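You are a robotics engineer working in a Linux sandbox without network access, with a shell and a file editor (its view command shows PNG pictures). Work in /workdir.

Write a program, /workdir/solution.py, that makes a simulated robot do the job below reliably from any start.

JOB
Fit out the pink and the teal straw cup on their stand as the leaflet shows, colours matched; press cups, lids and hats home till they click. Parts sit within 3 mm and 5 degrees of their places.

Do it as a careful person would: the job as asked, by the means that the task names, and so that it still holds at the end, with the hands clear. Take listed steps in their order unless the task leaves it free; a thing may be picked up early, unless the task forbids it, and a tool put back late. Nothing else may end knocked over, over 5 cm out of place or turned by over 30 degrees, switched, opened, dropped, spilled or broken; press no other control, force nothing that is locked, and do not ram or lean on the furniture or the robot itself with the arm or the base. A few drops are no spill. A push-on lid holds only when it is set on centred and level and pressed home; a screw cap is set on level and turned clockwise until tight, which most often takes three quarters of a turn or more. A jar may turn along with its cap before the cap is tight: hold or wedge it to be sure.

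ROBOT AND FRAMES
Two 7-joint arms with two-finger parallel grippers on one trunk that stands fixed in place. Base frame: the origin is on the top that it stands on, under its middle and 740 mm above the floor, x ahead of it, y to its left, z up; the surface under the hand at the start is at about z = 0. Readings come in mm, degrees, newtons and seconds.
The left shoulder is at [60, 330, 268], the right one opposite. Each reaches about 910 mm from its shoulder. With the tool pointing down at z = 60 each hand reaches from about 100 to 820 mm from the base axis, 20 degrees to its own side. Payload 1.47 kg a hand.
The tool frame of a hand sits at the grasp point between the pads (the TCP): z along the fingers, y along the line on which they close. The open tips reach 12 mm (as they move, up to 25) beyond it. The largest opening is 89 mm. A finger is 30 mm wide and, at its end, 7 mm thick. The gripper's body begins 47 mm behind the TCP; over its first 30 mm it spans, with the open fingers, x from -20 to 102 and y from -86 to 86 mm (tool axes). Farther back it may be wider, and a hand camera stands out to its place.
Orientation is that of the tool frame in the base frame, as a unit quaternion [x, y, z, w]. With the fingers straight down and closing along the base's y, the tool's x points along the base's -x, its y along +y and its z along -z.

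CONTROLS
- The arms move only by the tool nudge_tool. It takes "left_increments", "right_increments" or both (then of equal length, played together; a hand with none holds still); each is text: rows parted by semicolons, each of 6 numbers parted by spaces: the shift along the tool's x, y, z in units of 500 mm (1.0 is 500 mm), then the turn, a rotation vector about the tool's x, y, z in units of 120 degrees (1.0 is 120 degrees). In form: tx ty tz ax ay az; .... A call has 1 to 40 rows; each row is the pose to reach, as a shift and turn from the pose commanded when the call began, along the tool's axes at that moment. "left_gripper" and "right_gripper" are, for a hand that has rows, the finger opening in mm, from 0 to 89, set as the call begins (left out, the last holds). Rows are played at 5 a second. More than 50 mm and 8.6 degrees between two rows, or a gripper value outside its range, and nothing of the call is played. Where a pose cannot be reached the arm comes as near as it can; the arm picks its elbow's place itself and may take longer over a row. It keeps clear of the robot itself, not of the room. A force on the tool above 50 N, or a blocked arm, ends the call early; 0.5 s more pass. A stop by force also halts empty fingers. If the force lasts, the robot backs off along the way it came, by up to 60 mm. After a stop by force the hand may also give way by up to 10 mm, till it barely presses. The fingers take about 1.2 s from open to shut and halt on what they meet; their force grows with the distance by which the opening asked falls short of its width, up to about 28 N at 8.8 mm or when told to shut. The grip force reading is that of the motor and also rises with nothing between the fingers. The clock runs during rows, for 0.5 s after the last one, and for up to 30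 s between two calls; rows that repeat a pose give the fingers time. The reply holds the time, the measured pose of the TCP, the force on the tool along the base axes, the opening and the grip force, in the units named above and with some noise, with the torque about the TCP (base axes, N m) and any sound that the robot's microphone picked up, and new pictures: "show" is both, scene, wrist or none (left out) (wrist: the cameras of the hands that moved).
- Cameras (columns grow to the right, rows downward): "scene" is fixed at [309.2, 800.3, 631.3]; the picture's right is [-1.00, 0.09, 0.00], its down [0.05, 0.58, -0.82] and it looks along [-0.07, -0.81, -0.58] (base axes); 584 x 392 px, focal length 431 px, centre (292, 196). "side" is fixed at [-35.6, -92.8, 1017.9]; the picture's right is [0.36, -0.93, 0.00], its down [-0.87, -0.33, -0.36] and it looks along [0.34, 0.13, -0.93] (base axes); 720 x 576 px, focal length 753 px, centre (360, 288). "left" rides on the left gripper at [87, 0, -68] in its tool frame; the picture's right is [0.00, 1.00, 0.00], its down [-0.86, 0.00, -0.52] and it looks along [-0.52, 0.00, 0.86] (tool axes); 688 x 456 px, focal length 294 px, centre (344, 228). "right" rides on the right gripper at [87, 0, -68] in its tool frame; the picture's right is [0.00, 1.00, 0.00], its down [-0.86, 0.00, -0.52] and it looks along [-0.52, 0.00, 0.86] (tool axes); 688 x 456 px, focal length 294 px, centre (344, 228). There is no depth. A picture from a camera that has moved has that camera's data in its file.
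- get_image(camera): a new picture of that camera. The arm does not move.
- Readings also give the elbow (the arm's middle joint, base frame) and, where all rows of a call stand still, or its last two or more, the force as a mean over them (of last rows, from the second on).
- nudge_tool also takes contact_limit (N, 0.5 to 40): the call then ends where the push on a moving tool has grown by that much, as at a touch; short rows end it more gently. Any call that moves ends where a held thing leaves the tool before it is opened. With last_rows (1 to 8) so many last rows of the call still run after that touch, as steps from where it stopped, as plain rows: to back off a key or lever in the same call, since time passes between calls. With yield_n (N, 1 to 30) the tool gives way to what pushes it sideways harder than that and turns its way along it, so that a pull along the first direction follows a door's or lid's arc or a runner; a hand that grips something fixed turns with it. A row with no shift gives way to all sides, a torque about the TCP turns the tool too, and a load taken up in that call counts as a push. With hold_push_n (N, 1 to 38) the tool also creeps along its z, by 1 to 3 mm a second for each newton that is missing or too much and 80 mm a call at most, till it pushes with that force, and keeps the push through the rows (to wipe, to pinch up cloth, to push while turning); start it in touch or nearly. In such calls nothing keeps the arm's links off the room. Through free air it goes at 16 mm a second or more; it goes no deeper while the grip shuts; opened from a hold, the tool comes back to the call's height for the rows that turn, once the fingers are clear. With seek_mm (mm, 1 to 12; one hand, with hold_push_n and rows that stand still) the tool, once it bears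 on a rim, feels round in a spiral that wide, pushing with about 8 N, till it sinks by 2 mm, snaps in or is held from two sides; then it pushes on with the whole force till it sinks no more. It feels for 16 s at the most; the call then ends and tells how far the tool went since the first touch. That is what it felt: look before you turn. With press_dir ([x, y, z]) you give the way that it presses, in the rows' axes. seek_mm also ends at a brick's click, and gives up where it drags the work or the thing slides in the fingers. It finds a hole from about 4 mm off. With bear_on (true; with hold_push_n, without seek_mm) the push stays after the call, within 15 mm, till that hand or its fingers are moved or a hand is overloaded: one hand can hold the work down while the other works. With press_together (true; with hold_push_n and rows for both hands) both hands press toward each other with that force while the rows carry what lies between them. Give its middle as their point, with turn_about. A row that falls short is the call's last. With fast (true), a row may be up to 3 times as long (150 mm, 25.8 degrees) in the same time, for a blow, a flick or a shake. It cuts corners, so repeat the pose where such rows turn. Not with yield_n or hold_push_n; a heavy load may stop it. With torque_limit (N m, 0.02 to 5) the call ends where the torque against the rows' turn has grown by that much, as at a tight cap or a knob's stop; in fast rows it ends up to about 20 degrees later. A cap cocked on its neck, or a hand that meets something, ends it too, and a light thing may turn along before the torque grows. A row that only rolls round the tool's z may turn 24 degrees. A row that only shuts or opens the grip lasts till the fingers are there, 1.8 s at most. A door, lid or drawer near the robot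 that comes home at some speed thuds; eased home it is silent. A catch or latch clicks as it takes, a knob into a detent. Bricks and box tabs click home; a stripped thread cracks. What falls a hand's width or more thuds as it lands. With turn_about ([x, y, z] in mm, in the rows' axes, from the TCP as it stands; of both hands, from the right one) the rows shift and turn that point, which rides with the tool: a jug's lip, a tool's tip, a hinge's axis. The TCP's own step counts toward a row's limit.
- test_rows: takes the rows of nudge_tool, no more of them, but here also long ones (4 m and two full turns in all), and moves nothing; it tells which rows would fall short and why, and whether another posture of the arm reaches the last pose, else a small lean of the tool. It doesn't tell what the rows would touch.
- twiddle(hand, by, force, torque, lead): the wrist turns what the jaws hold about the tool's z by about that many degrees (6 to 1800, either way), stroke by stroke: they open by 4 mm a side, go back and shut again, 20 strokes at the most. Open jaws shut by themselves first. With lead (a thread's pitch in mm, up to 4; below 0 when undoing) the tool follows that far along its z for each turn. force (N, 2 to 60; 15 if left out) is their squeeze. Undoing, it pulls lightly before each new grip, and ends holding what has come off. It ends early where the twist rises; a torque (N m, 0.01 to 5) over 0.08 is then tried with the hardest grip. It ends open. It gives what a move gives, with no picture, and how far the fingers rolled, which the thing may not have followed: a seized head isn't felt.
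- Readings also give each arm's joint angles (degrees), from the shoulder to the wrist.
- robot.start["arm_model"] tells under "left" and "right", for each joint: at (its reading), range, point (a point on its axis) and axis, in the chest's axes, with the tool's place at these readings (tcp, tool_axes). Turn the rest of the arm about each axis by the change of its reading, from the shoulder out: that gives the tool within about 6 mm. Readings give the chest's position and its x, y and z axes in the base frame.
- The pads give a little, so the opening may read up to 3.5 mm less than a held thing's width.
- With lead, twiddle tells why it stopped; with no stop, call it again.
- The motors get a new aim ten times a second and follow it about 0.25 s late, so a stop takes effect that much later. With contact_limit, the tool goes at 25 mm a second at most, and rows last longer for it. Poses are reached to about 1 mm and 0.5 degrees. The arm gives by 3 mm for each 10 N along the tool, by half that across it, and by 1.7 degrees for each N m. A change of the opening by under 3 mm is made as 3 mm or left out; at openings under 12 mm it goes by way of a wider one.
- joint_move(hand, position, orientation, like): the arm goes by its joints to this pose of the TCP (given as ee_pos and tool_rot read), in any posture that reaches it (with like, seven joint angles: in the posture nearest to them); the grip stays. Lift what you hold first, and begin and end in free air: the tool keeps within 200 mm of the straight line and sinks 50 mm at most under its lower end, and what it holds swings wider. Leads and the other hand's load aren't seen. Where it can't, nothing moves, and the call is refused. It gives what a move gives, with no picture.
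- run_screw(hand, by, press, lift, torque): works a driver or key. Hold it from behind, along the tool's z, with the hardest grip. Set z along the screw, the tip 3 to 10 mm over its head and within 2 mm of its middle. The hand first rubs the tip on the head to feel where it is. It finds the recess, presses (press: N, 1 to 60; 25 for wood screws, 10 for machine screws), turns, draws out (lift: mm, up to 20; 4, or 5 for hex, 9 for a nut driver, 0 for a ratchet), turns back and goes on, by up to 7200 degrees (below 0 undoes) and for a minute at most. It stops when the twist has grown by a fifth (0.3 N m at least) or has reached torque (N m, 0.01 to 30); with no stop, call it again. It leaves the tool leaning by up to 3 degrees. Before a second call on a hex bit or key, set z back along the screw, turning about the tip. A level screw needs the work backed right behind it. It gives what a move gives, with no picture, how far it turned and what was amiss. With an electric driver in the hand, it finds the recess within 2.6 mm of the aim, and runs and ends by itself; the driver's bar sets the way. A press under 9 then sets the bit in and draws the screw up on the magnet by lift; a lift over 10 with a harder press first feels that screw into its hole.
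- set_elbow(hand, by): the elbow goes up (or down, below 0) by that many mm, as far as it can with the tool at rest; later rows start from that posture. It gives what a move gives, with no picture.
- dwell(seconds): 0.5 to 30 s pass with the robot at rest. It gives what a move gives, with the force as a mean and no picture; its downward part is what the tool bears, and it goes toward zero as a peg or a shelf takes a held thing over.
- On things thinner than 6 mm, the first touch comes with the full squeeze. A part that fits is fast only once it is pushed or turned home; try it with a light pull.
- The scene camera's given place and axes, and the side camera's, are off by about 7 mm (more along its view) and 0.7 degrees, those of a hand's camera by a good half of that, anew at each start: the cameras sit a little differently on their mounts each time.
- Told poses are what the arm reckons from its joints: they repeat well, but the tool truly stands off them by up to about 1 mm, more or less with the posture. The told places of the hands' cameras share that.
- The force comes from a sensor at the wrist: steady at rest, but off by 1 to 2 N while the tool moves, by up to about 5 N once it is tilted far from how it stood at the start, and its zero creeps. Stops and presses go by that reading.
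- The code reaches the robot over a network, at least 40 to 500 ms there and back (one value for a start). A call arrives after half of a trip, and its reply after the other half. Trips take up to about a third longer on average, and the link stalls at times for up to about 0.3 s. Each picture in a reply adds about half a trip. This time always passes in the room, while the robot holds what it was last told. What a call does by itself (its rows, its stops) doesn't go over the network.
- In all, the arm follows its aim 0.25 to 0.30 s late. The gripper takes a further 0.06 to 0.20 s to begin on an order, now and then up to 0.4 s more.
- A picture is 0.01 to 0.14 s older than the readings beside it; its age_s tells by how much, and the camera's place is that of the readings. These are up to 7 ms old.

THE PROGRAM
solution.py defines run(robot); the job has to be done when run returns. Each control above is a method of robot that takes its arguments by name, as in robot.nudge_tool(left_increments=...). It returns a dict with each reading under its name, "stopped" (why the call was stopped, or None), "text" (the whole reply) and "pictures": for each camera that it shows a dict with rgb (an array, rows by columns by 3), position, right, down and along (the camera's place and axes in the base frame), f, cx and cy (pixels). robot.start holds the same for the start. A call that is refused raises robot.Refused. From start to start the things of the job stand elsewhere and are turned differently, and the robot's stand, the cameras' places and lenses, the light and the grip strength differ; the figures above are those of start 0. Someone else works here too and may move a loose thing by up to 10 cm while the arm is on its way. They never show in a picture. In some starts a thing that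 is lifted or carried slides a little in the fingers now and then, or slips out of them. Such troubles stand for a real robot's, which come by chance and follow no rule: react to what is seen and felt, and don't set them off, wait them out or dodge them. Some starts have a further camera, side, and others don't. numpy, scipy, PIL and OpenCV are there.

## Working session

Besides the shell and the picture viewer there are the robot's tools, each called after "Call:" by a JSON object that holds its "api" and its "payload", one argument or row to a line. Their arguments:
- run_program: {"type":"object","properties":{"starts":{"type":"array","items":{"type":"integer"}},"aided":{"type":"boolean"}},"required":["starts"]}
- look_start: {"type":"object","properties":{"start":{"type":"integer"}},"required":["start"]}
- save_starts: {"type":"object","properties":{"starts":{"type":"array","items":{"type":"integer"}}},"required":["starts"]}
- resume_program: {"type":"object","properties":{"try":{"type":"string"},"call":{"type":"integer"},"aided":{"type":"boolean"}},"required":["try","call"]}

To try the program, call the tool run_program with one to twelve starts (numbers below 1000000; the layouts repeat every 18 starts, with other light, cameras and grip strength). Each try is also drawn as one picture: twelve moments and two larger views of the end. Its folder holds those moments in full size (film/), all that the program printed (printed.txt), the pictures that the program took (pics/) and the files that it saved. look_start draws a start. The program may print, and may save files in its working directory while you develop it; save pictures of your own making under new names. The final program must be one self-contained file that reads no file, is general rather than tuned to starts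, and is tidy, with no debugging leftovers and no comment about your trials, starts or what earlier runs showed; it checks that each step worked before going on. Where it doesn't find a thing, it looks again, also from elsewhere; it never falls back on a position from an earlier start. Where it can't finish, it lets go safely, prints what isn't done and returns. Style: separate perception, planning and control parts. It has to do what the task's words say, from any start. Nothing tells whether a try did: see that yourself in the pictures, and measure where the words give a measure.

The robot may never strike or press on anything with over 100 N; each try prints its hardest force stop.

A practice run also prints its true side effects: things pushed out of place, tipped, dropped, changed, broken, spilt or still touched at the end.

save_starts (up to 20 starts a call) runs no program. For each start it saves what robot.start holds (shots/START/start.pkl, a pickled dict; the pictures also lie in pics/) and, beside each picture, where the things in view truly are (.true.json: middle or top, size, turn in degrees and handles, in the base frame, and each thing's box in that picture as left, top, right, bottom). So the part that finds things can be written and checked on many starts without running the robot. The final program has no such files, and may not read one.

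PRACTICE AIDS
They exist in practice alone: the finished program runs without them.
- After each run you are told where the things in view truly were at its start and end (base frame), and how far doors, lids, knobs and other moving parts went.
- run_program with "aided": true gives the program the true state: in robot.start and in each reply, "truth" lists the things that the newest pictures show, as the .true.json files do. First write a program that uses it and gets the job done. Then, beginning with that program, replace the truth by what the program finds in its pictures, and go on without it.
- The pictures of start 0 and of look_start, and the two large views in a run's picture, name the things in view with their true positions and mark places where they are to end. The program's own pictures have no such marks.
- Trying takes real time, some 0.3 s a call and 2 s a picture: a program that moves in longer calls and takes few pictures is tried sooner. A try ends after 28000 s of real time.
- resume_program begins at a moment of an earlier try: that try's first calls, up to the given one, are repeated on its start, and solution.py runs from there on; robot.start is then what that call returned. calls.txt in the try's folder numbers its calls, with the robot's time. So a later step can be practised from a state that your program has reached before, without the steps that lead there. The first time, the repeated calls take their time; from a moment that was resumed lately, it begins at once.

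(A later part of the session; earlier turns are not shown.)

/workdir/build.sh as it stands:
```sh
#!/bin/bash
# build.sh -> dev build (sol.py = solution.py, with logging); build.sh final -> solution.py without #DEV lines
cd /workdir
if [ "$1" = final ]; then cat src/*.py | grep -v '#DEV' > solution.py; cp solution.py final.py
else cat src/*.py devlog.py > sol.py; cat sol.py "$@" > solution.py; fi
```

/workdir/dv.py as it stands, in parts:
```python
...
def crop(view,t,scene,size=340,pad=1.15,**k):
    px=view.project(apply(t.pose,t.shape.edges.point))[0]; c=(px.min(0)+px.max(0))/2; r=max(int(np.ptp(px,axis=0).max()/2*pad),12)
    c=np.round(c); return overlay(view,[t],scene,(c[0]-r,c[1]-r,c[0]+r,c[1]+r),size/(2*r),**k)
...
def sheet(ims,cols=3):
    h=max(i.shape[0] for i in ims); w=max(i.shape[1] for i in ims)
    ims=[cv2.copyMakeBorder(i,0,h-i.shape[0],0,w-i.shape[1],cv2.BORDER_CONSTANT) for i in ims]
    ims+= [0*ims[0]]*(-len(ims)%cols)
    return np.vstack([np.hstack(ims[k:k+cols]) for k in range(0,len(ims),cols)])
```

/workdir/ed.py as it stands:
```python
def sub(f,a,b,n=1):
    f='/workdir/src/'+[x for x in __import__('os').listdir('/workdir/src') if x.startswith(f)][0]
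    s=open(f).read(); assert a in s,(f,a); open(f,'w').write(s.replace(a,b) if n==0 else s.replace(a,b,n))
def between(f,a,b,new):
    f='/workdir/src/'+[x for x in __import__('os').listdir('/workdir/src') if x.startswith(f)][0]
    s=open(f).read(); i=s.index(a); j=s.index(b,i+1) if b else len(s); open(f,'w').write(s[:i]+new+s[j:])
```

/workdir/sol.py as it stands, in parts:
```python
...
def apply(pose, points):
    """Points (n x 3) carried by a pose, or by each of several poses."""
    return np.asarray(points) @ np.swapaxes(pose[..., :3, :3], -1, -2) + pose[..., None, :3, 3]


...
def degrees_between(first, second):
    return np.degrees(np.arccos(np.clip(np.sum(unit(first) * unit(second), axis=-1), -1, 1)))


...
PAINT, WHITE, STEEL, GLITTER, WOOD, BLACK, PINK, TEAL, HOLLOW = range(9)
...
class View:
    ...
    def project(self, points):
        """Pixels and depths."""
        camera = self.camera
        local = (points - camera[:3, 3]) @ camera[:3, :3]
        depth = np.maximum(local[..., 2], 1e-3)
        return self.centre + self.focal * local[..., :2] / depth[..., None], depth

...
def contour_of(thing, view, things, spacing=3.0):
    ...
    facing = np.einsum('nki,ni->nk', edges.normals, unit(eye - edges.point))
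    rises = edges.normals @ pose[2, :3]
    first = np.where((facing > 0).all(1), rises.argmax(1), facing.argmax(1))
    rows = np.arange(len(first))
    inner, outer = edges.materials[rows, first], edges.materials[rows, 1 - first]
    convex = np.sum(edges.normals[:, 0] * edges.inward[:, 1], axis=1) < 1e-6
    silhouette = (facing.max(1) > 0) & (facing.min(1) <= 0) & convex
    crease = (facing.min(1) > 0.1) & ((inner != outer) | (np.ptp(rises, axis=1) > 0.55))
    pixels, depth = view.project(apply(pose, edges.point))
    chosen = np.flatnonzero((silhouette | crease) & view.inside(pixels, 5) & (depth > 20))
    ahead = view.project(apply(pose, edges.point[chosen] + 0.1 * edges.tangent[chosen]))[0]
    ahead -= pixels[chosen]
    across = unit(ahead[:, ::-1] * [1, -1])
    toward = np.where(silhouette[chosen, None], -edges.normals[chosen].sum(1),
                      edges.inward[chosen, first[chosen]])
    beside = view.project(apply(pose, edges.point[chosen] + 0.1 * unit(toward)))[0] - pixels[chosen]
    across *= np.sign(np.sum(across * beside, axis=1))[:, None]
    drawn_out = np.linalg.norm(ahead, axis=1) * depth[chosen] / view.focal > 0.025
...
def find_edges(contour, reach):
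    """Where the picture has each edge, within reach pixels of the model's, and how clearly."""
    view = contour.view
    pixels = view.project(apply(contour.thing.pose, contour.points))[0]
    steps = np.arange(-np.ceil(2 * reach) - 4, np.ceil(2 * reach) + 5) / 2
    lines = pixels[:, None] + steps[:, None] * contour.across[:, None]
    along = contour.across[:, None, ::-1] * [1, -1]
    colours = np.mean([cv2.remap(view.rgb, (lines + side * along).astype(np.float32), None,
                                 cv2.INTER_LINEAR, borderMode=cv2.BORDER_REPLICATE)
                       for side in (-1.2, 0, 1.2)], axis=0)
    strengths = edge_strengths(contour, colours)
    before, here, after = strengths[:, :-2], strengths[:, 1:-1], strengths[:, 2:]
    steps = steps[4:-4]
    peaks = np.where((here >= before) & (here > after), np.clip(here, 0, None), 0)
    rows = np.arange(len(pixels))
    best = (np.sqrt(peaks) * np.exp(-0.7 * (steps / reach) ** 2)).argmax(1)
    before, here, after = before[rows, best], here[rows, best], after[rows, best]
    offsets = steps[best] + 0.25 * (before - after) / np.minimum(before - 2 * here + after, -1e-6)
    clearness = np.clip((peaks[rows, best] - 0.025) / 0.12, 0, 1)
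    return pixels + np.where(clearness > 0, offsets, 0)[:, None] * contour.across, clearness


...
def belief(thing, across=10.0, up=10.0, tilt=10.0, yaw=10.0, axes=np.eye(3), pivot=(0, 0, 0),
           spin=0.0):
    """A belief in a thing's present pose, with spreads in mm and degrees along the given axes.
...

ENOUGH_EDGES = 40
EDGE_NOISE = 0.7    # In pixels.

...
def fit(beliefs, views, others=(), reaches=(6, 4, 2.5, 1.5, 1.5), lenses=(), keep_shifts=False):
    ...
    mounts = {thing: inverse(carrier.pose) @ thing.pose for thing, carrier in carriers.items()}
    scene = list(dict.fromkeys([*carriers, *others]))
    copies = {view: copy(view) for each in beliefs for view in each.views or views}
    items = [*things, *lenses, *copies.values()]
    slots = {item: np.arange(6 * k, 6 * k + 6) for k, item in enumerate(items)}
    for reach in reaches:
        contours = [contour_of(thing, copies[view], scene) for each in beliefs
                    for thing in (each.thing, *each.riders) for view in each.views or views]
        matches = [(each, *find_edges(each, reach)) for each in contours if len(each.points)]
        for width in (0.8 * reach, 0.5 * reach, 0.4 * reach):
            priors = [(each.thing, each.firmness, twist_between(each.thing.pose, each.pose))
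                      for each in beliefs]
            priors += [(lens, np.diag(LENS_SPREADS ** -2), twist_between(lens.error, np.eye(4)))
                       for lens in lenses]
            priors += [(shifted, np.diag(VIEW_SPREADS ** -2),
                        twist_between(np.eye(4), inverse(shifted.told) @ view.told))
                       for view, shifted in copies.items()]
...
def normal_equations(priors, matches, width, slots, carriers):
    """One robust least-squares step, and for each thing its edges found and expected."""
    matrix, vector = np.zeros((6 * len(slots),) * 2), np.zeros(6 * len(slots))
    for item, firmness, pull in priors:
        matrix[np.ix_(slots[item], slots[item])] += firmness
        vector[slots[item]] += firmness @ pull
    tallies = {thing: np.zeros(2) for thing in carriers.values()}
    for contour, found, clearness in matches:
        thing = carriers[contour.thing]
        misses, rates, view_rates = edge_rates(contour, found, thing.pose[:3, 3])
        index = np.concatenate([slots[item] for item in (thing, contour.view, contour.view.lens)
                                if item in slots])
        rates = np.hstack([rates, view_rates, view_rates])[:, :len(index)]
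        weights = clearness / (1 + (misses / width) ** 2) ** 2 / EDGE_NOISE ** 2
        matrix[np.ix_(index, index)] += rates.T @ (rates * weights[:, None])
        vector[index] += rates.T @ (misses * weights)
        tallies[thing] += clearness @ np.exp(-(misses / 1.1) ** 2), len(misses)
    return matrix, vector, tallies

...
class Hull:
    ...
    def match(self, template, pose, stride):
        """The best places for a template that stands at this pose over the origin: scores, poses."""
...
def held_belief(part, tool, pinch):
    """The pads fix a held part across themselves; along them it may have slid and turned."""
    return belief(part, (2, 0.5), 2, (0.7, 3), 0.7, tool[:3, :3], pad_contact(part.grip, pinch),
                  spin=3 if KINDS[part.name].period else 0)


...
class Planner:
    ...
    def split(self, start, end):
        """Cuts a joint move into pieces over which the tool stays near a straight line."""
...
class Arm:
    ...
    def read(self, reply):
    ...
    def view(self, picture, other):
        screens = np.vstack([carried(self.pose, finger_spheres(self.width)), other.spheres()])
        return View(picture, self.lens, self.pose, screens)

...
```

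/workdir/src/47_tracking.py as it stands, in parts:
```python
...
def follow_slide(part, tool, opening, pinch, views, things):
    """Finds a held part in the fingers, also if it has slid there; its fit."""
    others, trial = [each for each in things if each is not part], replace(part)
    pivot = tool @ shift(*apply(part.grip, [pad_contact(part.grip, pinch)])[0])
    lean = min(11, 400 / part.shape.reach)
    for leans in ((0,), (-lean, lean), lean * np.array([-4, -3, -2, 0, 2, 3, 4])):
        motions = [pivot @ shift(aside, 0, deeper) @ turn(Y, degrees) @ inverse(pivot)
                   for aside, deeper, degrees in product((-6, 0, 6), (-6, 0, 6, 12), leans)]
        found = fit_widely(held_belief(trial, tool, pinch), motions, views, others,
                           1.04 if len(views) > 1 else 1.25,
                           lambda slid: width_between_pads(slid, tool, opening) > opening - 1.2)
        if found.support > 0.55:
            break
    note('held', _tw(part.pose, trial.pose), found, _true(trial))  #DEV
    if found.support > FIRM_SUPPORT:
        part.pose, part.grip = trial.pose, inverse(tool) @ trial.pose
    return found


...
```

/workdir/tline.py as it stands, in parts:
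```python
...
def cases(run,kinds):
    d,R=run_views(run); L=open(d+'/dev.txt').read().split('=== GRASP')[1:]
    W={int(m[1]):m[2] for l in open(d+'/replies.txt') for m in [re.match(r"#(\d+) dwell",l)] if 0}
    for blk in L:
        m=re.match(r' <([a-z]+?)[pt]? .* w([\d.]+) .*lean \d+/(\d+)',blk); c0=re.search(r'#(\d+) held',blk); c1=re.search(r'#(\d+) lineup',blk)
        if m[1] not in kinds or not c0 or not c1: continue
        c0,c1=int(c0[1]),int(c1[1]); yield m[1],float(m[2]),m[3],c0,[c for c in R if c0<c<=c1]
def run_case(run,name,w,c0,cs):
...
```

```bash
cd /workdir && cat > felts.py <<'E'
import re,sys,glob,collections
C=collections.defaultdict(list)
for d in sorted(sum([glob.glob(f'runs/{p}_start*') for p in sys.argv[1:]],[])):
    for blk in open(d+'/dev.txt').read().split('=== GRASP')[1:]:
        m=re.match(r' <([a-z]+?)[pt]? .* w([\d.]+) .*lean (\d+)/(\d+)',blk); name=m[1] if m[1] not in('boo','ha') else m[1]+'t'
        f=[float(x) for x in re.findall(r'felt (\S+)',blk)]
        if f: C[name].append((d[5:],m[4],f))
for k,v in C.items():
    print(k,len(v),'multi',sum(len(x[2])>1 for x in v))
    for x in v:
        if len(x[2])>1: print('   ',*x)
E
python3 felts.py 023 028 029; cd runs/029_start205;  awk -F'[# ]' '$2>=215 && $2<=272' dev.txt | grep -v still | cut -c1-250
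```

```text
boot 50 multi 0
cup 49 multi 2
    029_start202 60 [21.1, 21.0, 21.4, 21.3, 21.4, 20.4, 20.3, 20.7, 21.3, 20.9, 20.4, 19.8, 21.0, 21.2, 19.0, 1.6]
    029_start205 60 [20.5, 20.7, 20.0, 20.0, 20.2, 20.1, 19.8, 19.3, 20.1, 20.0, 20.4, 19.2, 18.8, 19.8, 0.6]
handles 46 multi 0
lid 44 multi 0
straw 43 multi 0
charm 43 multi 4
    023_start131 8 [48.7, 50.4, 50.5, 50.4, 50.4, 50.4, 50.5, 50.2, 50.4, 50.4, 50.4, 50.6, 50.5, 3.8]
    023_start133 30 [49.5, 0.3]
    023_start139 8 [49.5, 1.9]
    028_start196 8 [49.5, 1.7]
hat 33 multi 0
#231 held [0.96, -0.18, 0.0, 0.34, 0.1, 0.0] [0.71/84] true [168.0, 15.0, 211.0] t1 y8.0
#239 held [-2.42, 1.93, 0.05, 1.66, 1.84, -0.04] [0.65/176] true [168.0, 15.0, 117.0] t0 y8.0
#239 lineup <cupt [167.4, 15.1, 117.4] t2.6 h154> true [168.0, 15.0, 117.0] t0 y8.0 [0.61/183] [0.59/539] [0.57/314] <boott [168.9, 14.3, 29.3] t0.0 h79> true [168.0, 15.0, 29.0] t0 y14.0
#244 held [0.8, -0.3, -0.05, -0.3, -0.6, -0.02] [0.67/174] true [169.0, 15.0, 117.0] t3 y9.0
#244 lineup <cupt [169.1, 14.5, 117.2] t0.6 h154> true [169.0, 15.0, 117.0] t3 y9.0 [0.66/173] [0.59/564] [0.57/319] <boott [169.4, 13.9, 29.2] t0.4 h79> true [168.0, 15.0, 29.0] t0 y14.0
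#247 felt 20.5
#253 held [0.7, -0.52, 0.32, -0.47, -0.84, -0.03] [0.68/184] true [170.0, 14.0, 117.0] t3 y9.0
#253 lineup <cupt [170.4, 13.7, 118.0] t0.5 h154> true [170.0, 14.0, 117.0] t3 y9.0 [0.67/187] [0.59/565] [0.56/319] <boott [169.6, 13.6, 29.2] t0.4 h79> true [168.0, 15.0, 29.0] t0 y14.0
#256 felt 20.7
#260 felt 20.0
#264 felt 20.0
#268 felt 20.2
#272 felt 20.1
```

```bash
cd /workdir && cat > t205.py <<'E'
from tline import *
M.note=lambda *a:0; M.note_lineup=lambda *a:0
ims=[]
for run in ('029_start205','029_start202'):
    for name,w,pitch,c0,cs in cases(run,['cup']):
        if pitch!='60': continue
        part,before,mid,T,tilt,ok,views,things=run_case(run,name,w,c0,cs)
        print(run,pitch,c0,cs,(mid-T).round(1),(part.middle-T).round(1),degrees_between(part.pose[:3,2],Z),tilt)
        ims+=[crop(v,part,things,size=520,pad=1.3) for v in views]
cv2.imwrite('v/a.png',sheet(ims,2))
E
python3 t205.py; grep -h "GRASP <cup" runs/02[389]*/dev.txt | sed 's/.*lean //; s/ .*//' | sort | uniq -c
```

```text
029_start205 60 231 [237, 239] [-0.   0.1  0.5] [-0.6  0.1  0.4] 2.563968116474714 0
029_start202 60 342 [347, 349] [-1.6 -0.9 -1.1] [ 0.7  0.6 -0.1] 2.9504949866456767 0
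     21 0/0
      2 0/90
      1 15/15
      3 15/75
      9 21/75
      2 22/22
      2 22/75
      1 29/60
      5 30/60
      1 31/60
      4 32/60
      3 33/60
      1 33/75
      1 34/60
      1 4/0
      1 43/45
      3 44/45
      3 45/45
      2 47/45
      1 5/0
      1 8/0
```

View /workdir/v/a.png

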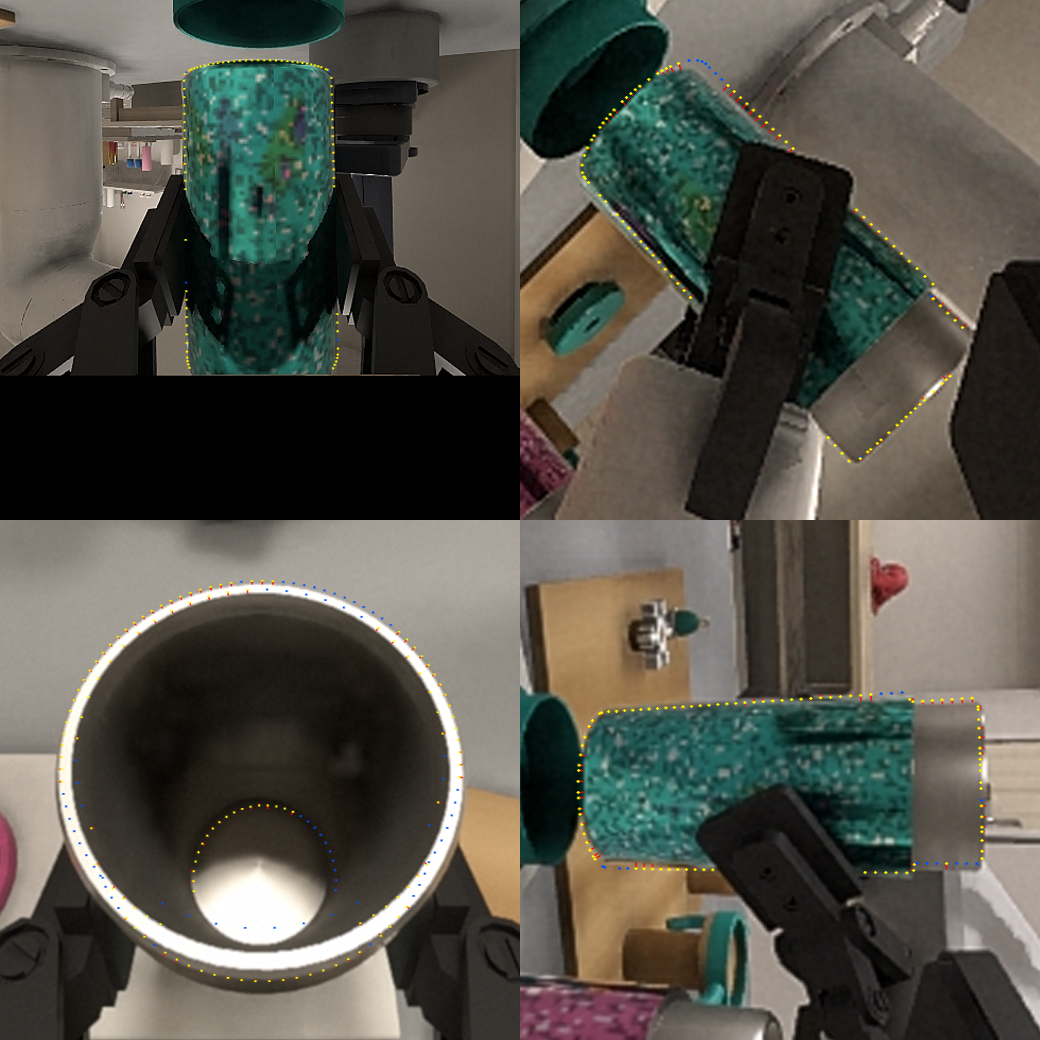

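```bash
cd /workdir && cat > t205.py <<'E'
from tline import *
M.note=lambda *a:0; M.note_lineup=lambda *a:0
ims=[];rows=[]
for d in sorted(glob.glob('runs/02[389]_start*')):
    run=d[5:]
    for name,w,pitch,c0,cs in cases(run,['cup']):
        if int(pitch)<40: continue
        part,before,mid,T,tilt,ok,views,things=run_case(run,name,w,c0,cs)
        print(run,pitch,c0,cs,(mid-T).round(1),(part.middle-T).round(1),degrees_between(before[:3,2],Z).round(1),degrees_between(part.pose[:3,2],Z).round(1),tilt,flush=True)
        for k,v in enumerate(views):
            c=contour_of(part,v,things); px,depth=v.project(apply(part.pose,c.points)); f,cl=find_edges(c,4)
            off=np.sum((f-px)*c.across,1)*depth/v.focal
            side=(c.points[:,2]>1)&(c.points[:,2]<95)&(np.hypot(*c.points[:,:2].T)>26)&(cl>0.3)
            rows+=[(k,z,o) for z,o in zip(c.points[side,2],off[side])]
        if run[-3:] in('205','202'):
            part.pose=before; ims+=[crop(views[1],part,things,size=700,pad=1.1,edges=False)]
R=np.array(rows)
for k in (0,1):
  for z in range(0,96,8):
    s=(R[:,0]==k)&(R[:,1]>=z)&(R[:,1]<z+8); print(k,z,s.sum(),np.percentile(R[s,2],[10,25,50,75,90]).round(2) if s.any() else '')
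cv2.imwrite('v/a.png',sheet(ims,2))
E
python3 t205.py
```

```text
023_start128 75 151 [158, 160] [-2.3  1.  -0.5] [-1.3  0.1  0.4] 0.2 0.8 0
023_start128 75 212 [218, 220] [-2.4 -0.8  0.7] [-1.7 -0.3  0.2] 0.0 1.1 0
023_start131 75 128 [134, 136] [ 1.1  1.6 -1. ] [ 0.  -0.8  0.6] 0.2 0.8 0
023_start131 45 187 [193, 195] [-0.4 -0.4  3.4] [-0.2 -0.1  1.4] 0.2 1.1 1
023_start133 60 222 [228, 230] [ 1.1 -0.1  1.4] [ 0.6 -0.   0.5] 0.1 0.3 0
023_start134 75 145 [152, 154] [ 0.8 -0.8  0.4] [ 0.9 -0.8  0.2] 0.3 0.4 1
023_start134 45 202 [206] [-1.7  0.2  2.2] [-1.  -0.4  2.1] 0.2 0.9 0
023_start138 60 146 [152, 154] [-0.5 -0.9  0.2] [-0.8  0.1  0.4] 0.2 0.4 0
023_start138 60 201 [207, 209] [-0.2 -0.1  0.1] [0.5 0.6 1.2] 0.1 0.8 0
023_start139 75 143 [149, 151] [-1.2  0.5 -0.6] [-1.   0.8  0.4] 0.1 0.1 0
023_start141 75 140 [145, 147] [ 0.6 -0.2  0.2] [ 0.1 -0.1  1.4] 0.2 0.2 0
023_start141 45 199 [205, 207] [-1.2 -0.6  1.5] [0.1 0.  2.2] 0.1 0.6 0
023_start143 45 175 [181, 183] [-1.6 -0.6  1.1] [-0.3  0.3  1.6] 0.0 0.5 0
028_start184 45 187 [193, 195] [-2.3  0.   1.7] [0.  0.7 1.4] 0.1 1.7 0
028_start186 75 176 [182, 184] [ 0.4  0.4 -0.1] [0.7 0.6 0.2] 0.2 0.5 0
028_start190 60 127 [133, 135] [-0.3  0.2 -0.9] [-0.5 -0.3  0.5] 0.1 0.5 0
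028_start191 45 184 [190, 192] [-0.7 -0.7  1.8] [0.8 0.7 1.1] 0.1 0.7 0
028_start196 75 139 [145, 147] [-0.9 -0.5 -0. ] [ 0.1 -0.8  1.4] 0.0 0.1 0
029_start200 75 145 [152, 154] [-1.6 -0.2  0.4] [-0.9 -0.3  0.3] 0.1 0.6 0
029_start200 75 270 [276, 278] [-2.2  0.4  0.5] [-1.2  0.1  0.3] 0.1 0.3 0
029_start201 75 139 [146, 148] [ 1.7 -0.8 -0.2] [ 0.5 -0.   1.4] 0.2 0.4 0
029_start201 45 195 [201, 203] [1.1 0.3 0.9] [-0.   0.   1.2] 0.1 0.7 0
029_start202 60 342 [347, 349] [-1.6 -0.9 -1.1] [ 0.7  0.6 -0.1] 0.1 3.0 0
029_start203 90 176 [182, 184] [0.7 0.7 0.2] [-0.5  0.   1.1] 0.2 0.3 0
029_start203 45 232 [238, 240] [-1.8 -1.2  1.4] [-0.1 -0.2  1.5] 0.2 0.7 0
029_start205 60 231 [237, 239] [-0.   0.1  0.5] [-0.6  0.1  0.4] 0.0 2.6 0
0 0 111 [-0.33 -0.13  0.12  0.45  0.83]
0 8 80 [-0.36 -0.15  0.06  0.31  0.72]
0 16 118 [-0.42 -0.22  0.06  0.3   0.62]
0 24 114 [-0.41 -0.24 -0.08  0.27  0.5 ]
0 32 108 [-0.31 -0.16  0.02  0.3   0.45]
0 40 48 [-0.38 -0.24 -0.04  0.3   0.58]
0 48 62 [-0.4  -0.22 -0.1   0.29  0.61]
0 56 34 [-0.45 -0.01  0.38  0.75  1.03]
0 64 33 [-0.63 -0.19  0.06  0.56  0.97]
0 72 32 [-0.53 -0.25  0.01  0.25  0.69]
0 80 65 [-0.4  -0.15  0.16  0.38  0.69]
0 88 110 [-0.43 -0.16  0.07  0.38  0.76]
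1 0 139 [-0.56  0.06  0.61  1.61  2.24]
1 8 96 [-0.53 -0.03  0.56  1.67  2.16]
1 16 146 [-0.62 -0.09  0.28  0.9   1.82]
1 24 140 [-0.38 -0.11  0.16  0.69  1.42]
1 32 119 [-0.48 -0.06  0.34  0.79  1.48]
1 40 67 [-0.52  0.02  0.36  0.63  1.15]
1 48 97 [-0.68  0.03  0.41  0.67  1.1 ]
1 56 69 [-0.74 -0.21  0.28  0.63  1.08]
1 64 81 [-0.65 -0.21  0.24  0.53  0.96]
1 72 57 [-0.53 -0.19  0.31  0.73  1.38]
1 80 91 [-0.56 -0.09  0.13  0.47  1.11]
1 88 94 [-0.34 -0.06  0.33  0.83  1.25]
```

View /workdir/v/a.png

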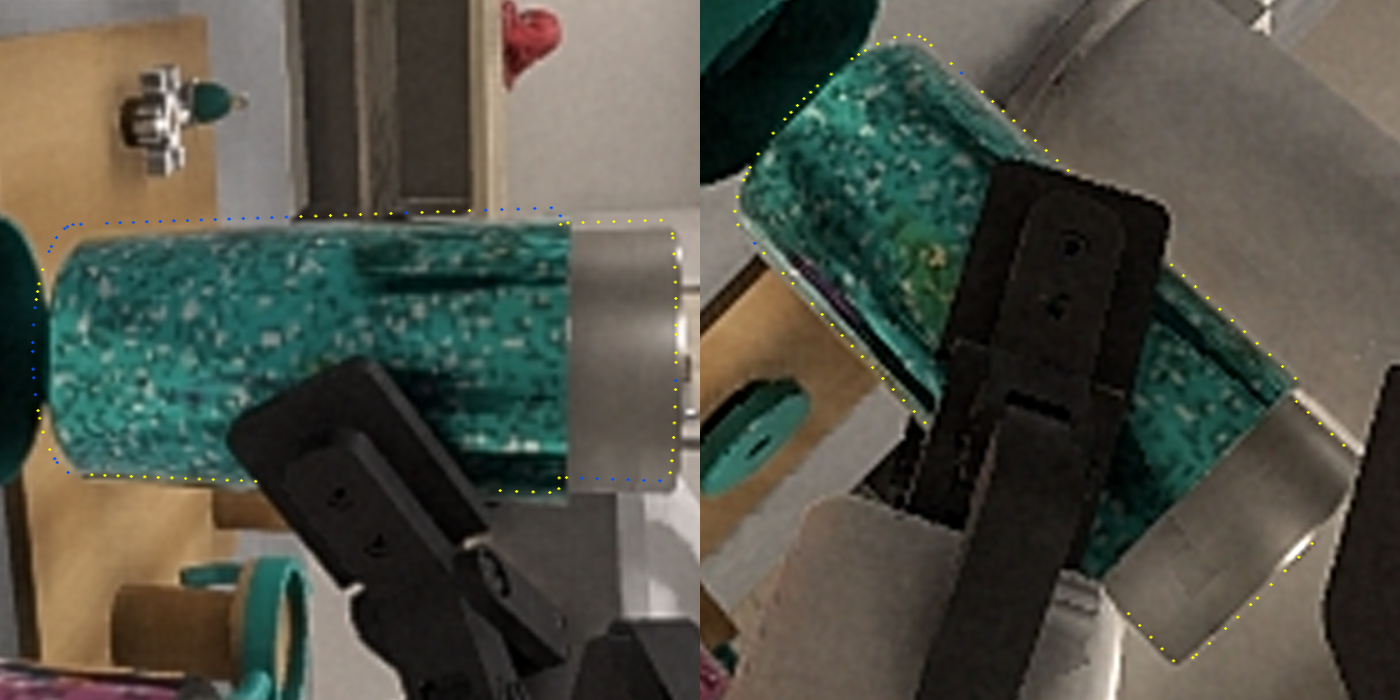

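```bash
cd /workdir && cp -r src src_v6 && python3 - <<'E'
from ed import *
sub('40',"""    view = contour.view
    pixels = view.project(apply(contour.thing.pose, contour.points))[0]
    steps = np.arange(-np.ceil(2 * reach)""","""    view = contour.view
    pixels = view.project(apply(contour.thing.pose, contour.points))[0]
    steps = np.arange(-np.ceil(2 * reach)""")
sub('40',"matches = [(each, *find_edges(each, reach)) for each in contours if len(each.points)]",
"matches = [(each, *find_edges(each, max(reach, VAGUE * (each.thing.name == 'cup')))) for each in contours if len(each.points)]")
sub('40',"weights = clearness / (1 + (misses / width) ** 2) ** 2 / EDGE_NOISE ** 2",
"noise = np.where((contour.inner == GLITTER) & (contour.outer < 0), GNOISE, 1.0)\n        weights = clearness / (1 + (misses / width / noise) ** 2) ** 2 / (noise * EDGE_NOISE) ** 2")
sub('40',"ENOUGH_EDGES = 40","ENOUGH_EDGES = 40\nVAGUE, GNOISE = 0, 1")
E
./build.sh; cat > tcup.py <<'E'
from tline import *
M.note=lambda *a:0; M.note_lineup=lambda *a:0
M.VAGUE,M.GNOISE=float(sys.argv[1]),float(sys.argv[2]); E=[]
for d in sorted(glob.glob('runs/02[389]_start*')):
    run=d[5:]
    for name,w,pitch,c0,cs in cases(run,['cup']):
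        if int(pitch)<40: continue
        part,before,mid,T,tilt,ok,views,things=run_case(run,name,w,c0,cs)
        E.append(degrees_between(part.pose[:3,2],Z))
print(sys.argv[1:],np.round(E,1),np.sqrt(np.mean(np.square(E))).round(2))
E
(python3 tcup.py 0 3; python3 tcup.py 4 2) & (python3 tcup.py 4 4;  python3 tcup.py 3 3); wait
```

```text
['0', '3'] [0.1 0.9 1.1 2.  0.2 0.6 0.7 0.5 1.  0.1 0.2 1.2 0.5 1.3 0.5 0.5 0.8 0.1 0.6 0.9 0.5 0.7 3.  0.4 1.  2.1] 1.05
['4', '4'] [0.1 0.9 1.8 2.3 0.9 0.6 0.9 0.4 0.9 0.1 0.2 1.4 0.4 0.8 0.6 0.5 0.9 0.2 0.6 0.6 0.6 0.7 2.9 0.4 1.1 1.9] 1.1
['4', '2'] [0.3 0.9 1.  1.8 0.8 0.6 1.  0.4 0.7 0.1 0.2 0.7 0.5 1.2 0.6 0.5 0.7 0.1 0.4 0.5 0.5 0.7 2.9 0.3 0.7 2.1] 0.98
['3', '3'] [0.1 0.9 0.6 1.8 0.5 0.6 0.8 0.4 0.8 0.1 0.2 1.1 0.5 1.1 0.6 0.5 0.9 0.1 0.5 0.7 0.6 0.7 2.9 0.3 0.9 2.1] 0.99
```

```bash
cd /workdir && cat slides.py | head -30; awk -F'[# ]' '$2>=354 && $2<=384' runs/029_start202/replies.txt | cut -c1-260
```

```text
import glob,re,sys,numpy as np
for d in sorted(sum([glob.glob(f'runs/{p}_start*') for p in sys.argv[1:]],[])):
    part=None; out=[]
    if not glob.glob(d+"/dev.txt"): continue
    for l in open(d+'/dev.txt'):
        m=re.search(r'GRASP <(\w+) .*lean (\S+) grip',l)
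        if m: part=m[1]+'/'+m[2]
        m=re.match(r'#(\d+) held (\[.*?\]) (\S+)',l)
        if m:
            t=np.array(eval(m[2]))
            if np.linalg.norm(t[:3])>2.6 or np.linalg.norm(t[3:])>3.5: out.append(f'#{m[1]} {part} {t.round(0).astype(int).tolist()} {m[3]}')
        if 'slipped' in l or 'left the tool' in l: out.append(f'{l.split()[0]} {part} DROP')
    print(d[5:],len(out)); [print('    ',o) for o in out]
#354 get_image {'camera': 'right'}  
#355 nudge_tool {'left_increments': '2 rows to [-11.9, 0.0, 6.7, 0.5, -0.3, 1.1]'} 701.0 [278.5, 72.1, 107.6] [-0.1, 0.4, -0.8] [-0.01, -0.1, 0.07] 52.8 24.0  ["left joints allow a turn about the tool's z of: [90.0, -330.0]"]
#356 dwell {'seconds': 0.5} 702.3 [278.6, 72.2, 107.6] [0.1, 0.3, -0.8] [0.0, -0.09, 0.04] 52.8 24.0  []
#357 nudge_tool {'left_increments': '8 rows to [-28.3, 1.5, 14.8, -0.0, 0.0, -0.0]', 'contact_limit': 4.0} 703.7 [279.0, 71.9, 102.6] [0.1, 0.8, 1.2] [-0.08, -0.08, 0.1] 52.8 23.8 STOP stopped in row 3 (left hand): the force on the tool changed by as much as w
#358 nudge_tool {'left_increments': '1 rows to [4.3, -0.2, -2.3, -0.0, 0.0, -0.0]'} 704.7 [278.3, 72.2, 107.0] [-0.1, 0.5, -1.0] [-0.03, -0.08, 0.08] 52.8 23.7  ["left joints allow a turn about the tool's z of: [90.0, -330.0]"]
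#359 nudge_tool {'left_increments': '2 rows to [11.5, -0.6, -6.0, 0.0, 0.0, 0.0]'} 705.9 [278.8, 72.4, 120.0] [0.0, 0.1, -1.2] [0.0, -0.04, 0.03] 52.8 24.2  ["left joints allow a turn about the tool's z of: [90.0, -330.0]"]
#360 dwell {'seconds': 0.5} 707.2 [278.7, 72.3, 119.8] [0.0, 0.2, -0.9] [0.01, -0.07, 0.03] 52.8 24.4  []
#361 get_image {'camera': 'left'}  
#362 dwell {'seconds': 0.5} 708.9 [278.8, 72.3, 119.8] [-0.1, 0.2, -1.1] [0.0, -0.06, 0.03] 52.8 23.6  []
#363 get_image {'camera': 'right'}  
#364 nudge_tool {'left_increments': '2 rows to [-11.2, -0.8, 6.2, 0.3, -0.4, 0.7]'} 712.4 [278.8, 70.9, 107.1] [0.4, 0.2, -0.9] [0.0, -0.06, 0.02] 52.8 24.1  ["left joints allow a turn about the tool's z of: [90.0, -330.0]"]
#365 dwell {'seconds': 0.5} 713.7 [279.0, 71.0, 107.4] [0.2, 0.1, -0.7] [0.02, -0.09, 0.02] 52.8 23.8  []
#366 nudge_tool {'left_increments': '9 rows to [-28.2, 1.9, 15.0, 0.0, -0.0, 0.0]', 'contact_limit': 4.0} 715.2 [279.1, 70.7, 102.7] [0.1, 0.8, 1.2] [-0.06, -0.11, 0.09] 52.8 24.0 STOP stopped in row 4 (left hand): the force on the tool changed by as much as w
#367 nudge_tool {'left_increments': '1 rows to [4.4, -0.3, -2.4, 0.0, -0.0, 0.0]'} 716.2 [278.5, 70.9, 106.9] [-0.3, 0.5, -0.7] [0.0, -0.12, 0.07] 52.8 23.8  ["left joints allow a turn about the tool's z of: [90.0, -330.0]"]
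#368 nudge_tool {'left_increments': '1 rows to [0.2, -1.0, 0.5, 0.0, 0.0, -0.0]'} 717.2 [278.8, 69.8, 107.2] [0.1, 0.3, -1.1] [-0.01, -0.05, 0.04] 52.8 23.9  ["left joints allow a turn about the tool's z of: [90.0, -330.0]"]
#369 dwell {'seconds': 0.5} 718.5 [278.7, 69.8, 107.2] [-0.1, 0.3, -1.1] [-0.01, -0.06, 0.04] 52.8 24.3  []
#370 nudge_tool {'left_increments': '9 rows to [-28.2, 1.9, 15.0, -0.0, 0.0, 0.0]', 'contact_limit': 4.0} 720.0 [279.0, 69.8, 103.1] [0.3, 0.9, 1.1] [-0.03, -0.1, 0.07] 52.8 24.5 STOP stopped in row 3 (left hand): the force on the tool changed by as much as wa
#371 nudge_tool {'left_increments': '1 rows to [4.1, -0.3, -2.2, -0.0, 0.0, 0.0]'} 721.0 [278.6, 69.8, 107.4] [0.0, 0.5, -1.1] [-0.02, -0.05, 0.06] 52.8 24.4  ["left joints allow a turn about the tool's z of: [90.0, -330.0]"]
#372 nudge_tool {'left_increments': '1 rows to [-0.5, 0.1, -1.0, 0.0, 0.0, -0.0]'} 721.9 [279.5, 70.2, 107.5] [-0.2, 0.4, -0.9] [-0.01, -0.07, 0.06] 52.8 24.0  ["left joints allow a turn about the tool's z of: [90.0, -330.0]"]
#373 dwell {'seconds': 0.5} 723.2 [279.7, 70.2, 107.8] [0.2, 0.3, -1.2] [0.0, -0.03, 0.03] 52.8 24.0  []
#374 nudge_tool {'left_increments': '9 rows to [-28.2, 1.9, 15.0, -0.0, 0.0, 0.0]', 'contact_limit': 4.0} 724.7 [280.0, 69.9, 103.0] [-0.1, 0.6, 1.2] [-0.04, -0.07, 0.04] 52.8 24.3 STOP stopped in row 3 (left hand): the force on the tool changed by as much as 
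#375 nudge_tool {'left_increments': '1 rows to [4.2, -0.3, -2.2, -0.0, 0.0, 0.0]'} 725.7 [279.8, 70.0, 107.3] [0.0, 0.3, -1.1] [-0.01, -0.05, 0.05] 52.8 24.2  ["left joints allow a turn about the tool's z of: [90.0, -330.0]"]
#376 nudge_tool {'left_increments': '1 rows to [-0.2, 1.0, -0.5, 0.0, 0.0, 0.0]'} 726.7 [280.5, 71.4, 108.0] [0.3, 0.3, -1.0] [-0.01, -0.05, 0.04] 52.8 24.8  ["left joints allow a turn about the tool's z of: [90.0, -330.0]"]
#377 dwell {'seconds': 0.5} 728.0 [280.5, 71.3, 107.7] [0.2, 0.4, -0.9] [-0.01, -0.07, 0.05] 52.8 24.0  []
#378 nudge_tool {'left_increments': '9 rows to [-28.2, 1.9, 15.0, 0.0, 0.0, 0.0]', 'contact_limit': 4.0} 729.4 [280.3, 71.6, 103.1] [-0.1, 0.4, -0.8] [-0.01, -0.09, 0.06] 52.8 24.5 STOP stopped in row 3 (left hand): the force on the tool changed by as much as 
#379 nudge_tool {'left_increments': '1 rows to [4.1, -0.3, -2.2, 0.0, 0.0, 0.0]'} 730.5 [280.2, 71.6, 107.4] [-0.1, 0.3, -1.1] [-0.01, -0.06, 0.05] 52.8 23.7  ["left joints allow a turn about the tool's z of: [90.0, -330.0]"]
#380 nudge_tool {'left_increments': '1 rows to [0.3, 0.9, 0.5, 0.0, 0.0, 0.0]'} 731.5 [280.0, 72.5, 107.2] [0.2, 0.5, -1.0] [-0.03, -0.05, 0.06] 52.8 24.5  ["left joints allow a turn about the tool's z of: [90.0, -330.0]"]
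#381 dwell {'seconds': 0.5} 732.7 [280.0, 72.4, 107.2] [0.1, 0.5, -0.9] [-0.02, -0.07, 0.06] 52.8 23.8  []
#382 nudge_tool {'left_increments': '9 rows to [-28.2, 1.9, 15.0, 0.0, 0.0, 0.0]', 'contact_limit': 4.0} 734.2 [279.6, 72.5, 102.1] [0.0, 0.4, -0.6] [0.0, -0.12, 0.06] 52.8 23.6 STOP stopped in row 4 (left hand): the force on the tool changed by as much as was
#383 nudge_tool {'left_increments': '1 rows to [5.0, -0.3, -2.6, 0.0, 0.0, 0.0]'} 735.3 [279.5, 72.2, 108.0] [0.2, 0.2, -1.0] [0.0, -0.05, 0.03] 52.8 24.3  ["left joints allow a turn about the tool's z of: [90.0, -330.0]"]
#384 nudge_tool {'left_increments': '1 rows to [0.5, -0.1, 1.0, 0.0, 0.0, 0.0]'} 736.3 [278.4, 71.9, 107.6] [0.0, 0.5, -0.8] [-0.01, -0.1, 0.07] 52.8 23.6  ["left joints allow a turn about the tool's z of: [90.0, -330.0]"]
```

```bash
cd /workdir && python3 - <<'E'
from ed import *
sub('40',"    pixels, depth = view.project(apply(pose, edges.point))\n    chosen = np.flatnonzero((silhouette | crease)","    crease &= (edges.materials != HOLLOW).any(1)\n    pixels, depth = view.project(apply(pose, edges.point))\n    chosen = np.flatnonzero((silhouette | crease)")
E
./build.sh; python3 tcup.py 0 1 & python3 tcup.py 4 2; wait; python3 slides.py 023 028 029 | cut -c1-100 | head -70
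```

```text
['0', '1'] [0.8 1.1 0.8 1.1 0.3 0.4 0.9 0.4 0.8 0.1 0.2 0.6 0.5 1.7 0.5 0.6 0.7 0.1 0.6 0.3 0.4 1.2 4.2 0.3 0.7 2.6] 1.19
['4', '2'] [0.3 0.9 1.  1.8 0.8 0.6 1.  0.4 0.7 0.1 0.2 0.7 0.5 1.2 0.6 0.6 0.7 0.1 0.4 0.5 0.7 1.1 3.8 0.3 0.7 2.1] 1.12
023_start126 1
     #422 strawt/0/0 [2, 0, 2, 0, 1, 0] [0.74/159]
023_start128 3
     #568 hatp/53/60 [-2, 2, 2, 4, 1, 0] [0.51/92]
     #574 hatp/53/60 [2, -2, -1, -2, -2, 0] [0.60/143]
     #621 hatt/1/105 [0, 0, 1, -5, -4, 0] [0.67/148]
023_start131 3
     #128 cupp/21/75 [-3, -2, 0, -1, 1, 0] [0.32/326]
     #514 charm/8/8 [0, 0, 1, -1, 3, 0] [0.40/303]
     #672 hatt/32/75 [2, 4, 4, 1, 0, 0] [0.56/112]
023_start133 5
     #75 boott/30/30 DROP
     #310 handlest/0/0 [0, 0, 1, 0, 0, -5] [0.55/341]
     #461 strawt/0/0 DROP
     #536 strawt/1/0 [-3, 3, -1, 1, 1, 0] [0.75/78]
     #702 hatt/48/60 [1, 0, -5, 3, 0, 1] [0.43/90]
023_start134 0
023_start138 3
     #300 handlest/0/0 [0, -2, 1, -1, 0, -5] [0.53/476]
     #485 charm/8/8 [0, 0, 4, -3, 5, 0] [0.42/278]
     #532 charm/0/0 DROP
023_start139 4
     #464 charm/8/8 [0, 0, 1, 4, 2, 0] [0.53/279]
     #550 hatp/20/22 [2, 0, -2, 1, 8, 0] [0.42/86]
     #561 hatp/20/22 [-4, 0, 3, 0, -4, 0] [0.35/104]
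     #566 hatp/20/22 [3, 0, -3, 0, 5, 0] [0.35/105]
023_start141 3
     #444 strawt/0/0 [2, 0, -2, 0, -1, 0] [0.60/84]
     #590 hatt/45/60 [-1, 0, -3, -1, 1, 0] [0.55/88]
     #596 hatt/45/60 [1, 1, 3, 1, 0, 0] [0.53/142]
023_start143 5
     #175 cupt/45/45 [-2, -2, 0, -2, 3, 0] [0.52/112]
     #183 cupt/45/45 [3, 2, 0, 2, -3, 0] [0.65/244]
     #530 hatp/61/45 [1, -4, 3, -2, 0, 0] [0.65/56]
     #578 hatt/61/45 [4, 6, 0, 2, -2, 0] [0.73/56]
     #584 hatt/61/45 [-2, -2, 0, -1, 1, 0] [0.67/112]
028_start181 1
     #492 charm/0/0 DROP
028_start183 0
028_start184 6
     #42 bootp/0/0 [-3, 7, 1, 26, 12, -1] [0.66/151]
     #187 cupt/45/45 [-4, -1, -2, 0, 3, 0] [0.48/86]
     #195 cupt/45/45 [6, 2, 1, 1, -4, 0] [0.58/191]
     #602 hatt/8/8 [-4, -5, -9, 16, -10, 0] [0.43/84]
     #612 hatt/8/8 [4, 7, 9, -21, 13, 0] [0.38/85]
     #617 hatt/8/8 [0, -1, -10, 31, -20, 0] [0.41/105]
028_start186 0
028_start189 1
     #193 cupp/0/0 [0, 1, 2, 0, 0, 0] [0.45/277]
028_start190 1
     #127 cupp/33/60 [-1, -3, 1, -1, 0, 0] [0.55/190]
028_start191 1
     #584 hatt/17/90 [-2, -3, 1, 2, -1, 0] [0.55/101]
028_start194 4
     #336 lidt/8/8 [1, 2, 3, 1, -1, 0] [0.43/152]
     #406 strawt/0/0 [-2, -1, -5, 0, -3, 0] [0.43/80]
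     #412 strawt/0/0 [2, 0, 6, -1, 2, 0] [0.66/177]
     #482 charm/0/0 DROP
028_start196 3
     #610 hatp/24/22 [0, 0, 4, -4, 5, 0] [0.43/68]
     #615 hatp/24/22 [0, 0, -3, 0, -1, 0] [0.43/74]
     #660 hatt/63/45 [3, 1, 1, 0, 1, 0] [0.56/62]
029_start200 8
     #157 cupp/15/75 DROP
     #171 cupp/15/75 [0, 1, -7, 0, 0, 0] [0.30/307]
     #180 cupp/15/75 [0, 0, -5, 0, 0, 0] [0.34/313]
     #324 handlesp/0/0 [0, 0, 0, 0, 0, 4] [0.39/346]
     #331 handlesp/0/0 [0, 1, 1, 0, 0, -5] [0.60/463]
     #365 handlest/0/0 DROP
     #532 strawp/0/0 [-3, 0, -1, 0, 0, 0] [0.86/183]
```

```bash
cd /workdir && python3 - <<'E'
from ed import *
sub('40',"    crease &= (edges.materials != HOLLOW).any(1)\n","")
sub('47',"return belief(part, (2, 0.5), 2, (0.7, 3), 0.7,","return belief(part, (2, 0.5), 2, (TSIG0, TSIG), 0.7,")
sub('40',"VAGUE, GNOISE = 0, 1","VAGUE, GNOISE, TSIG, TSIG0 = 0, 1, 3, 0.7")
E
./build.sh; sed -i 's/; E=\[\]/; E=[]; M.TSIG=float(sys.argv[3]); M.TSIG0=float(sys.argv[4])/' tcup.py;  (python3 tcup.py 0 2 1 0.7; python3 tcup.py 0 3 0.7 0.4) & (python3 tcup.py 4 2 1 0.4;  python3 tcup.py 4 3 0.7 0.4); wait
```

```text
['0', '2', '1', '0.7'] [0.2 0.9 0.9 1.8 0.3 0.6 0.7 0.5 0.8 0.1 0.2 0.7 0.6 1.4 0.5 0.5 0.7 0.1 0.4 0.8 0.5 0.7 3.4 0.3 0.9 2.2] 1.07
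['4', '2', '1', '0.4'] [0.2 0.9 1.  1.7 0.7 0.6 0.8 0.4 0.7 0.1 0.2 0.6 0.5 1.3 0.6 0.5 0.6 0.1 0.4 0.5 0.5 0.7 2.9 0.3 0.7 2. ] 0.97
['0', '3', '0.7', '0.4'] [0.1 0.9 0.7 1.7 0.1 0.6 0.7 0.5 0.9 0.1 0.2 0.8 0.5 1.4 0.5 0.5 0.8 0.1 0.6 0.8 0.5 0.7 2.9 0.4 1.  1.2] 0.94
['4', '3', '0.7', '0.4'] [0.1 0.9 0.6 1.7 0.7 0.6 0.8 0.4 0.7 0.1 0.2 0.9 0.4 0.9 0.6 0.5 0.7 0.1 0.5 0.6 0.6 0.7 2.9 0.3 0.8 1.9] 0.94
```

```bash
cd /workdir && cp src_v6/40_perception.py src_v6/47_tracking.py src/ && python3 - <<'E'
from ed import *
sub('47',"1.04 if len(views) > 1 else 1.25","SIG if len(views) > 1 else 1.25")
sub('40',"ENOUGH_EDGES = 40","ENOUGH_EDGES = 40\nSIG = 1.04")
E
./build.sh; sed -i 's/^M.VAGUE.*/M.SIG=float(sys.argv[1]); E=[]/' tcup.py;  python3 tcup.py 1.12 & python3 tcup.py 1.25; wait
```

```text
['1.25'] [0.8 1.1 0.8 1.1 0.3 0.4 0.9 0.4 0.8 0.1 0.2 0.6 0.5 1.7 0.5 0.5 0.7 0.1 0.6 0.3 0.4 0.7 3.  0.3 0.7 2.6] 1.02
['1.12'] [0.8 1.1 0.8 1.1 0.3 0.4 0.9 0.4 0.8 0.1 0.2 0.6 0.5 1.7 0.5 0.5 0.7 0.1 0.6 0.3 0.4 0.7 3.  0.3 0.7 2.6] 1.02
```

```bash
cd /workdir && cp src_v6/40_perception.py src_v6/47_tracking.py src/ && ./build.sh && cat drops.py | head -30; ls runs | cut -c1-3 | uniq -c | tr '\n' ' '; python3 drops.py 01 02 2>&1 | cut -c1-220 | head -50
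```

```text
import glob,re,sys,numpy as np
for d in sorted(sum([glob.glob(f'runs/{p}_start*') for p in sys.argv[1:]],[])):
    if not glob.glob(d+'/replies.txt'): continue
    t0=None; prev=None
    for l in open(d+'/replies.txt'):
        m=re.match(r"#(\d+) (\w+) (\{.*?\}) ([\d.]+) (\[.*?\])",l)
        if not m: continue
        if "'contact_limit': 14" in l: t0=float(m[4]); n0=int(m[1])
        if 'left the tool' in l or ('thud' in l and t0): print(d[5:],m[1],m[2],m[3][:70],'t since lift',round(float(m[4])-t0,1),'calls',int(m[1])-n0,m[5],'thud' in l,'left' if 'left the tool' in l else '')
      1 002       1 003       1 004       1 005       1 006       3 007       2 008       1 009       3 010       1 011       1 012       2 013       4 014       1 015       8 016       2 017      12 018       3 019       3 020       1 021       1 022       9 023       1 024       1 025       1 026       1 027       9 028       8 029 
```

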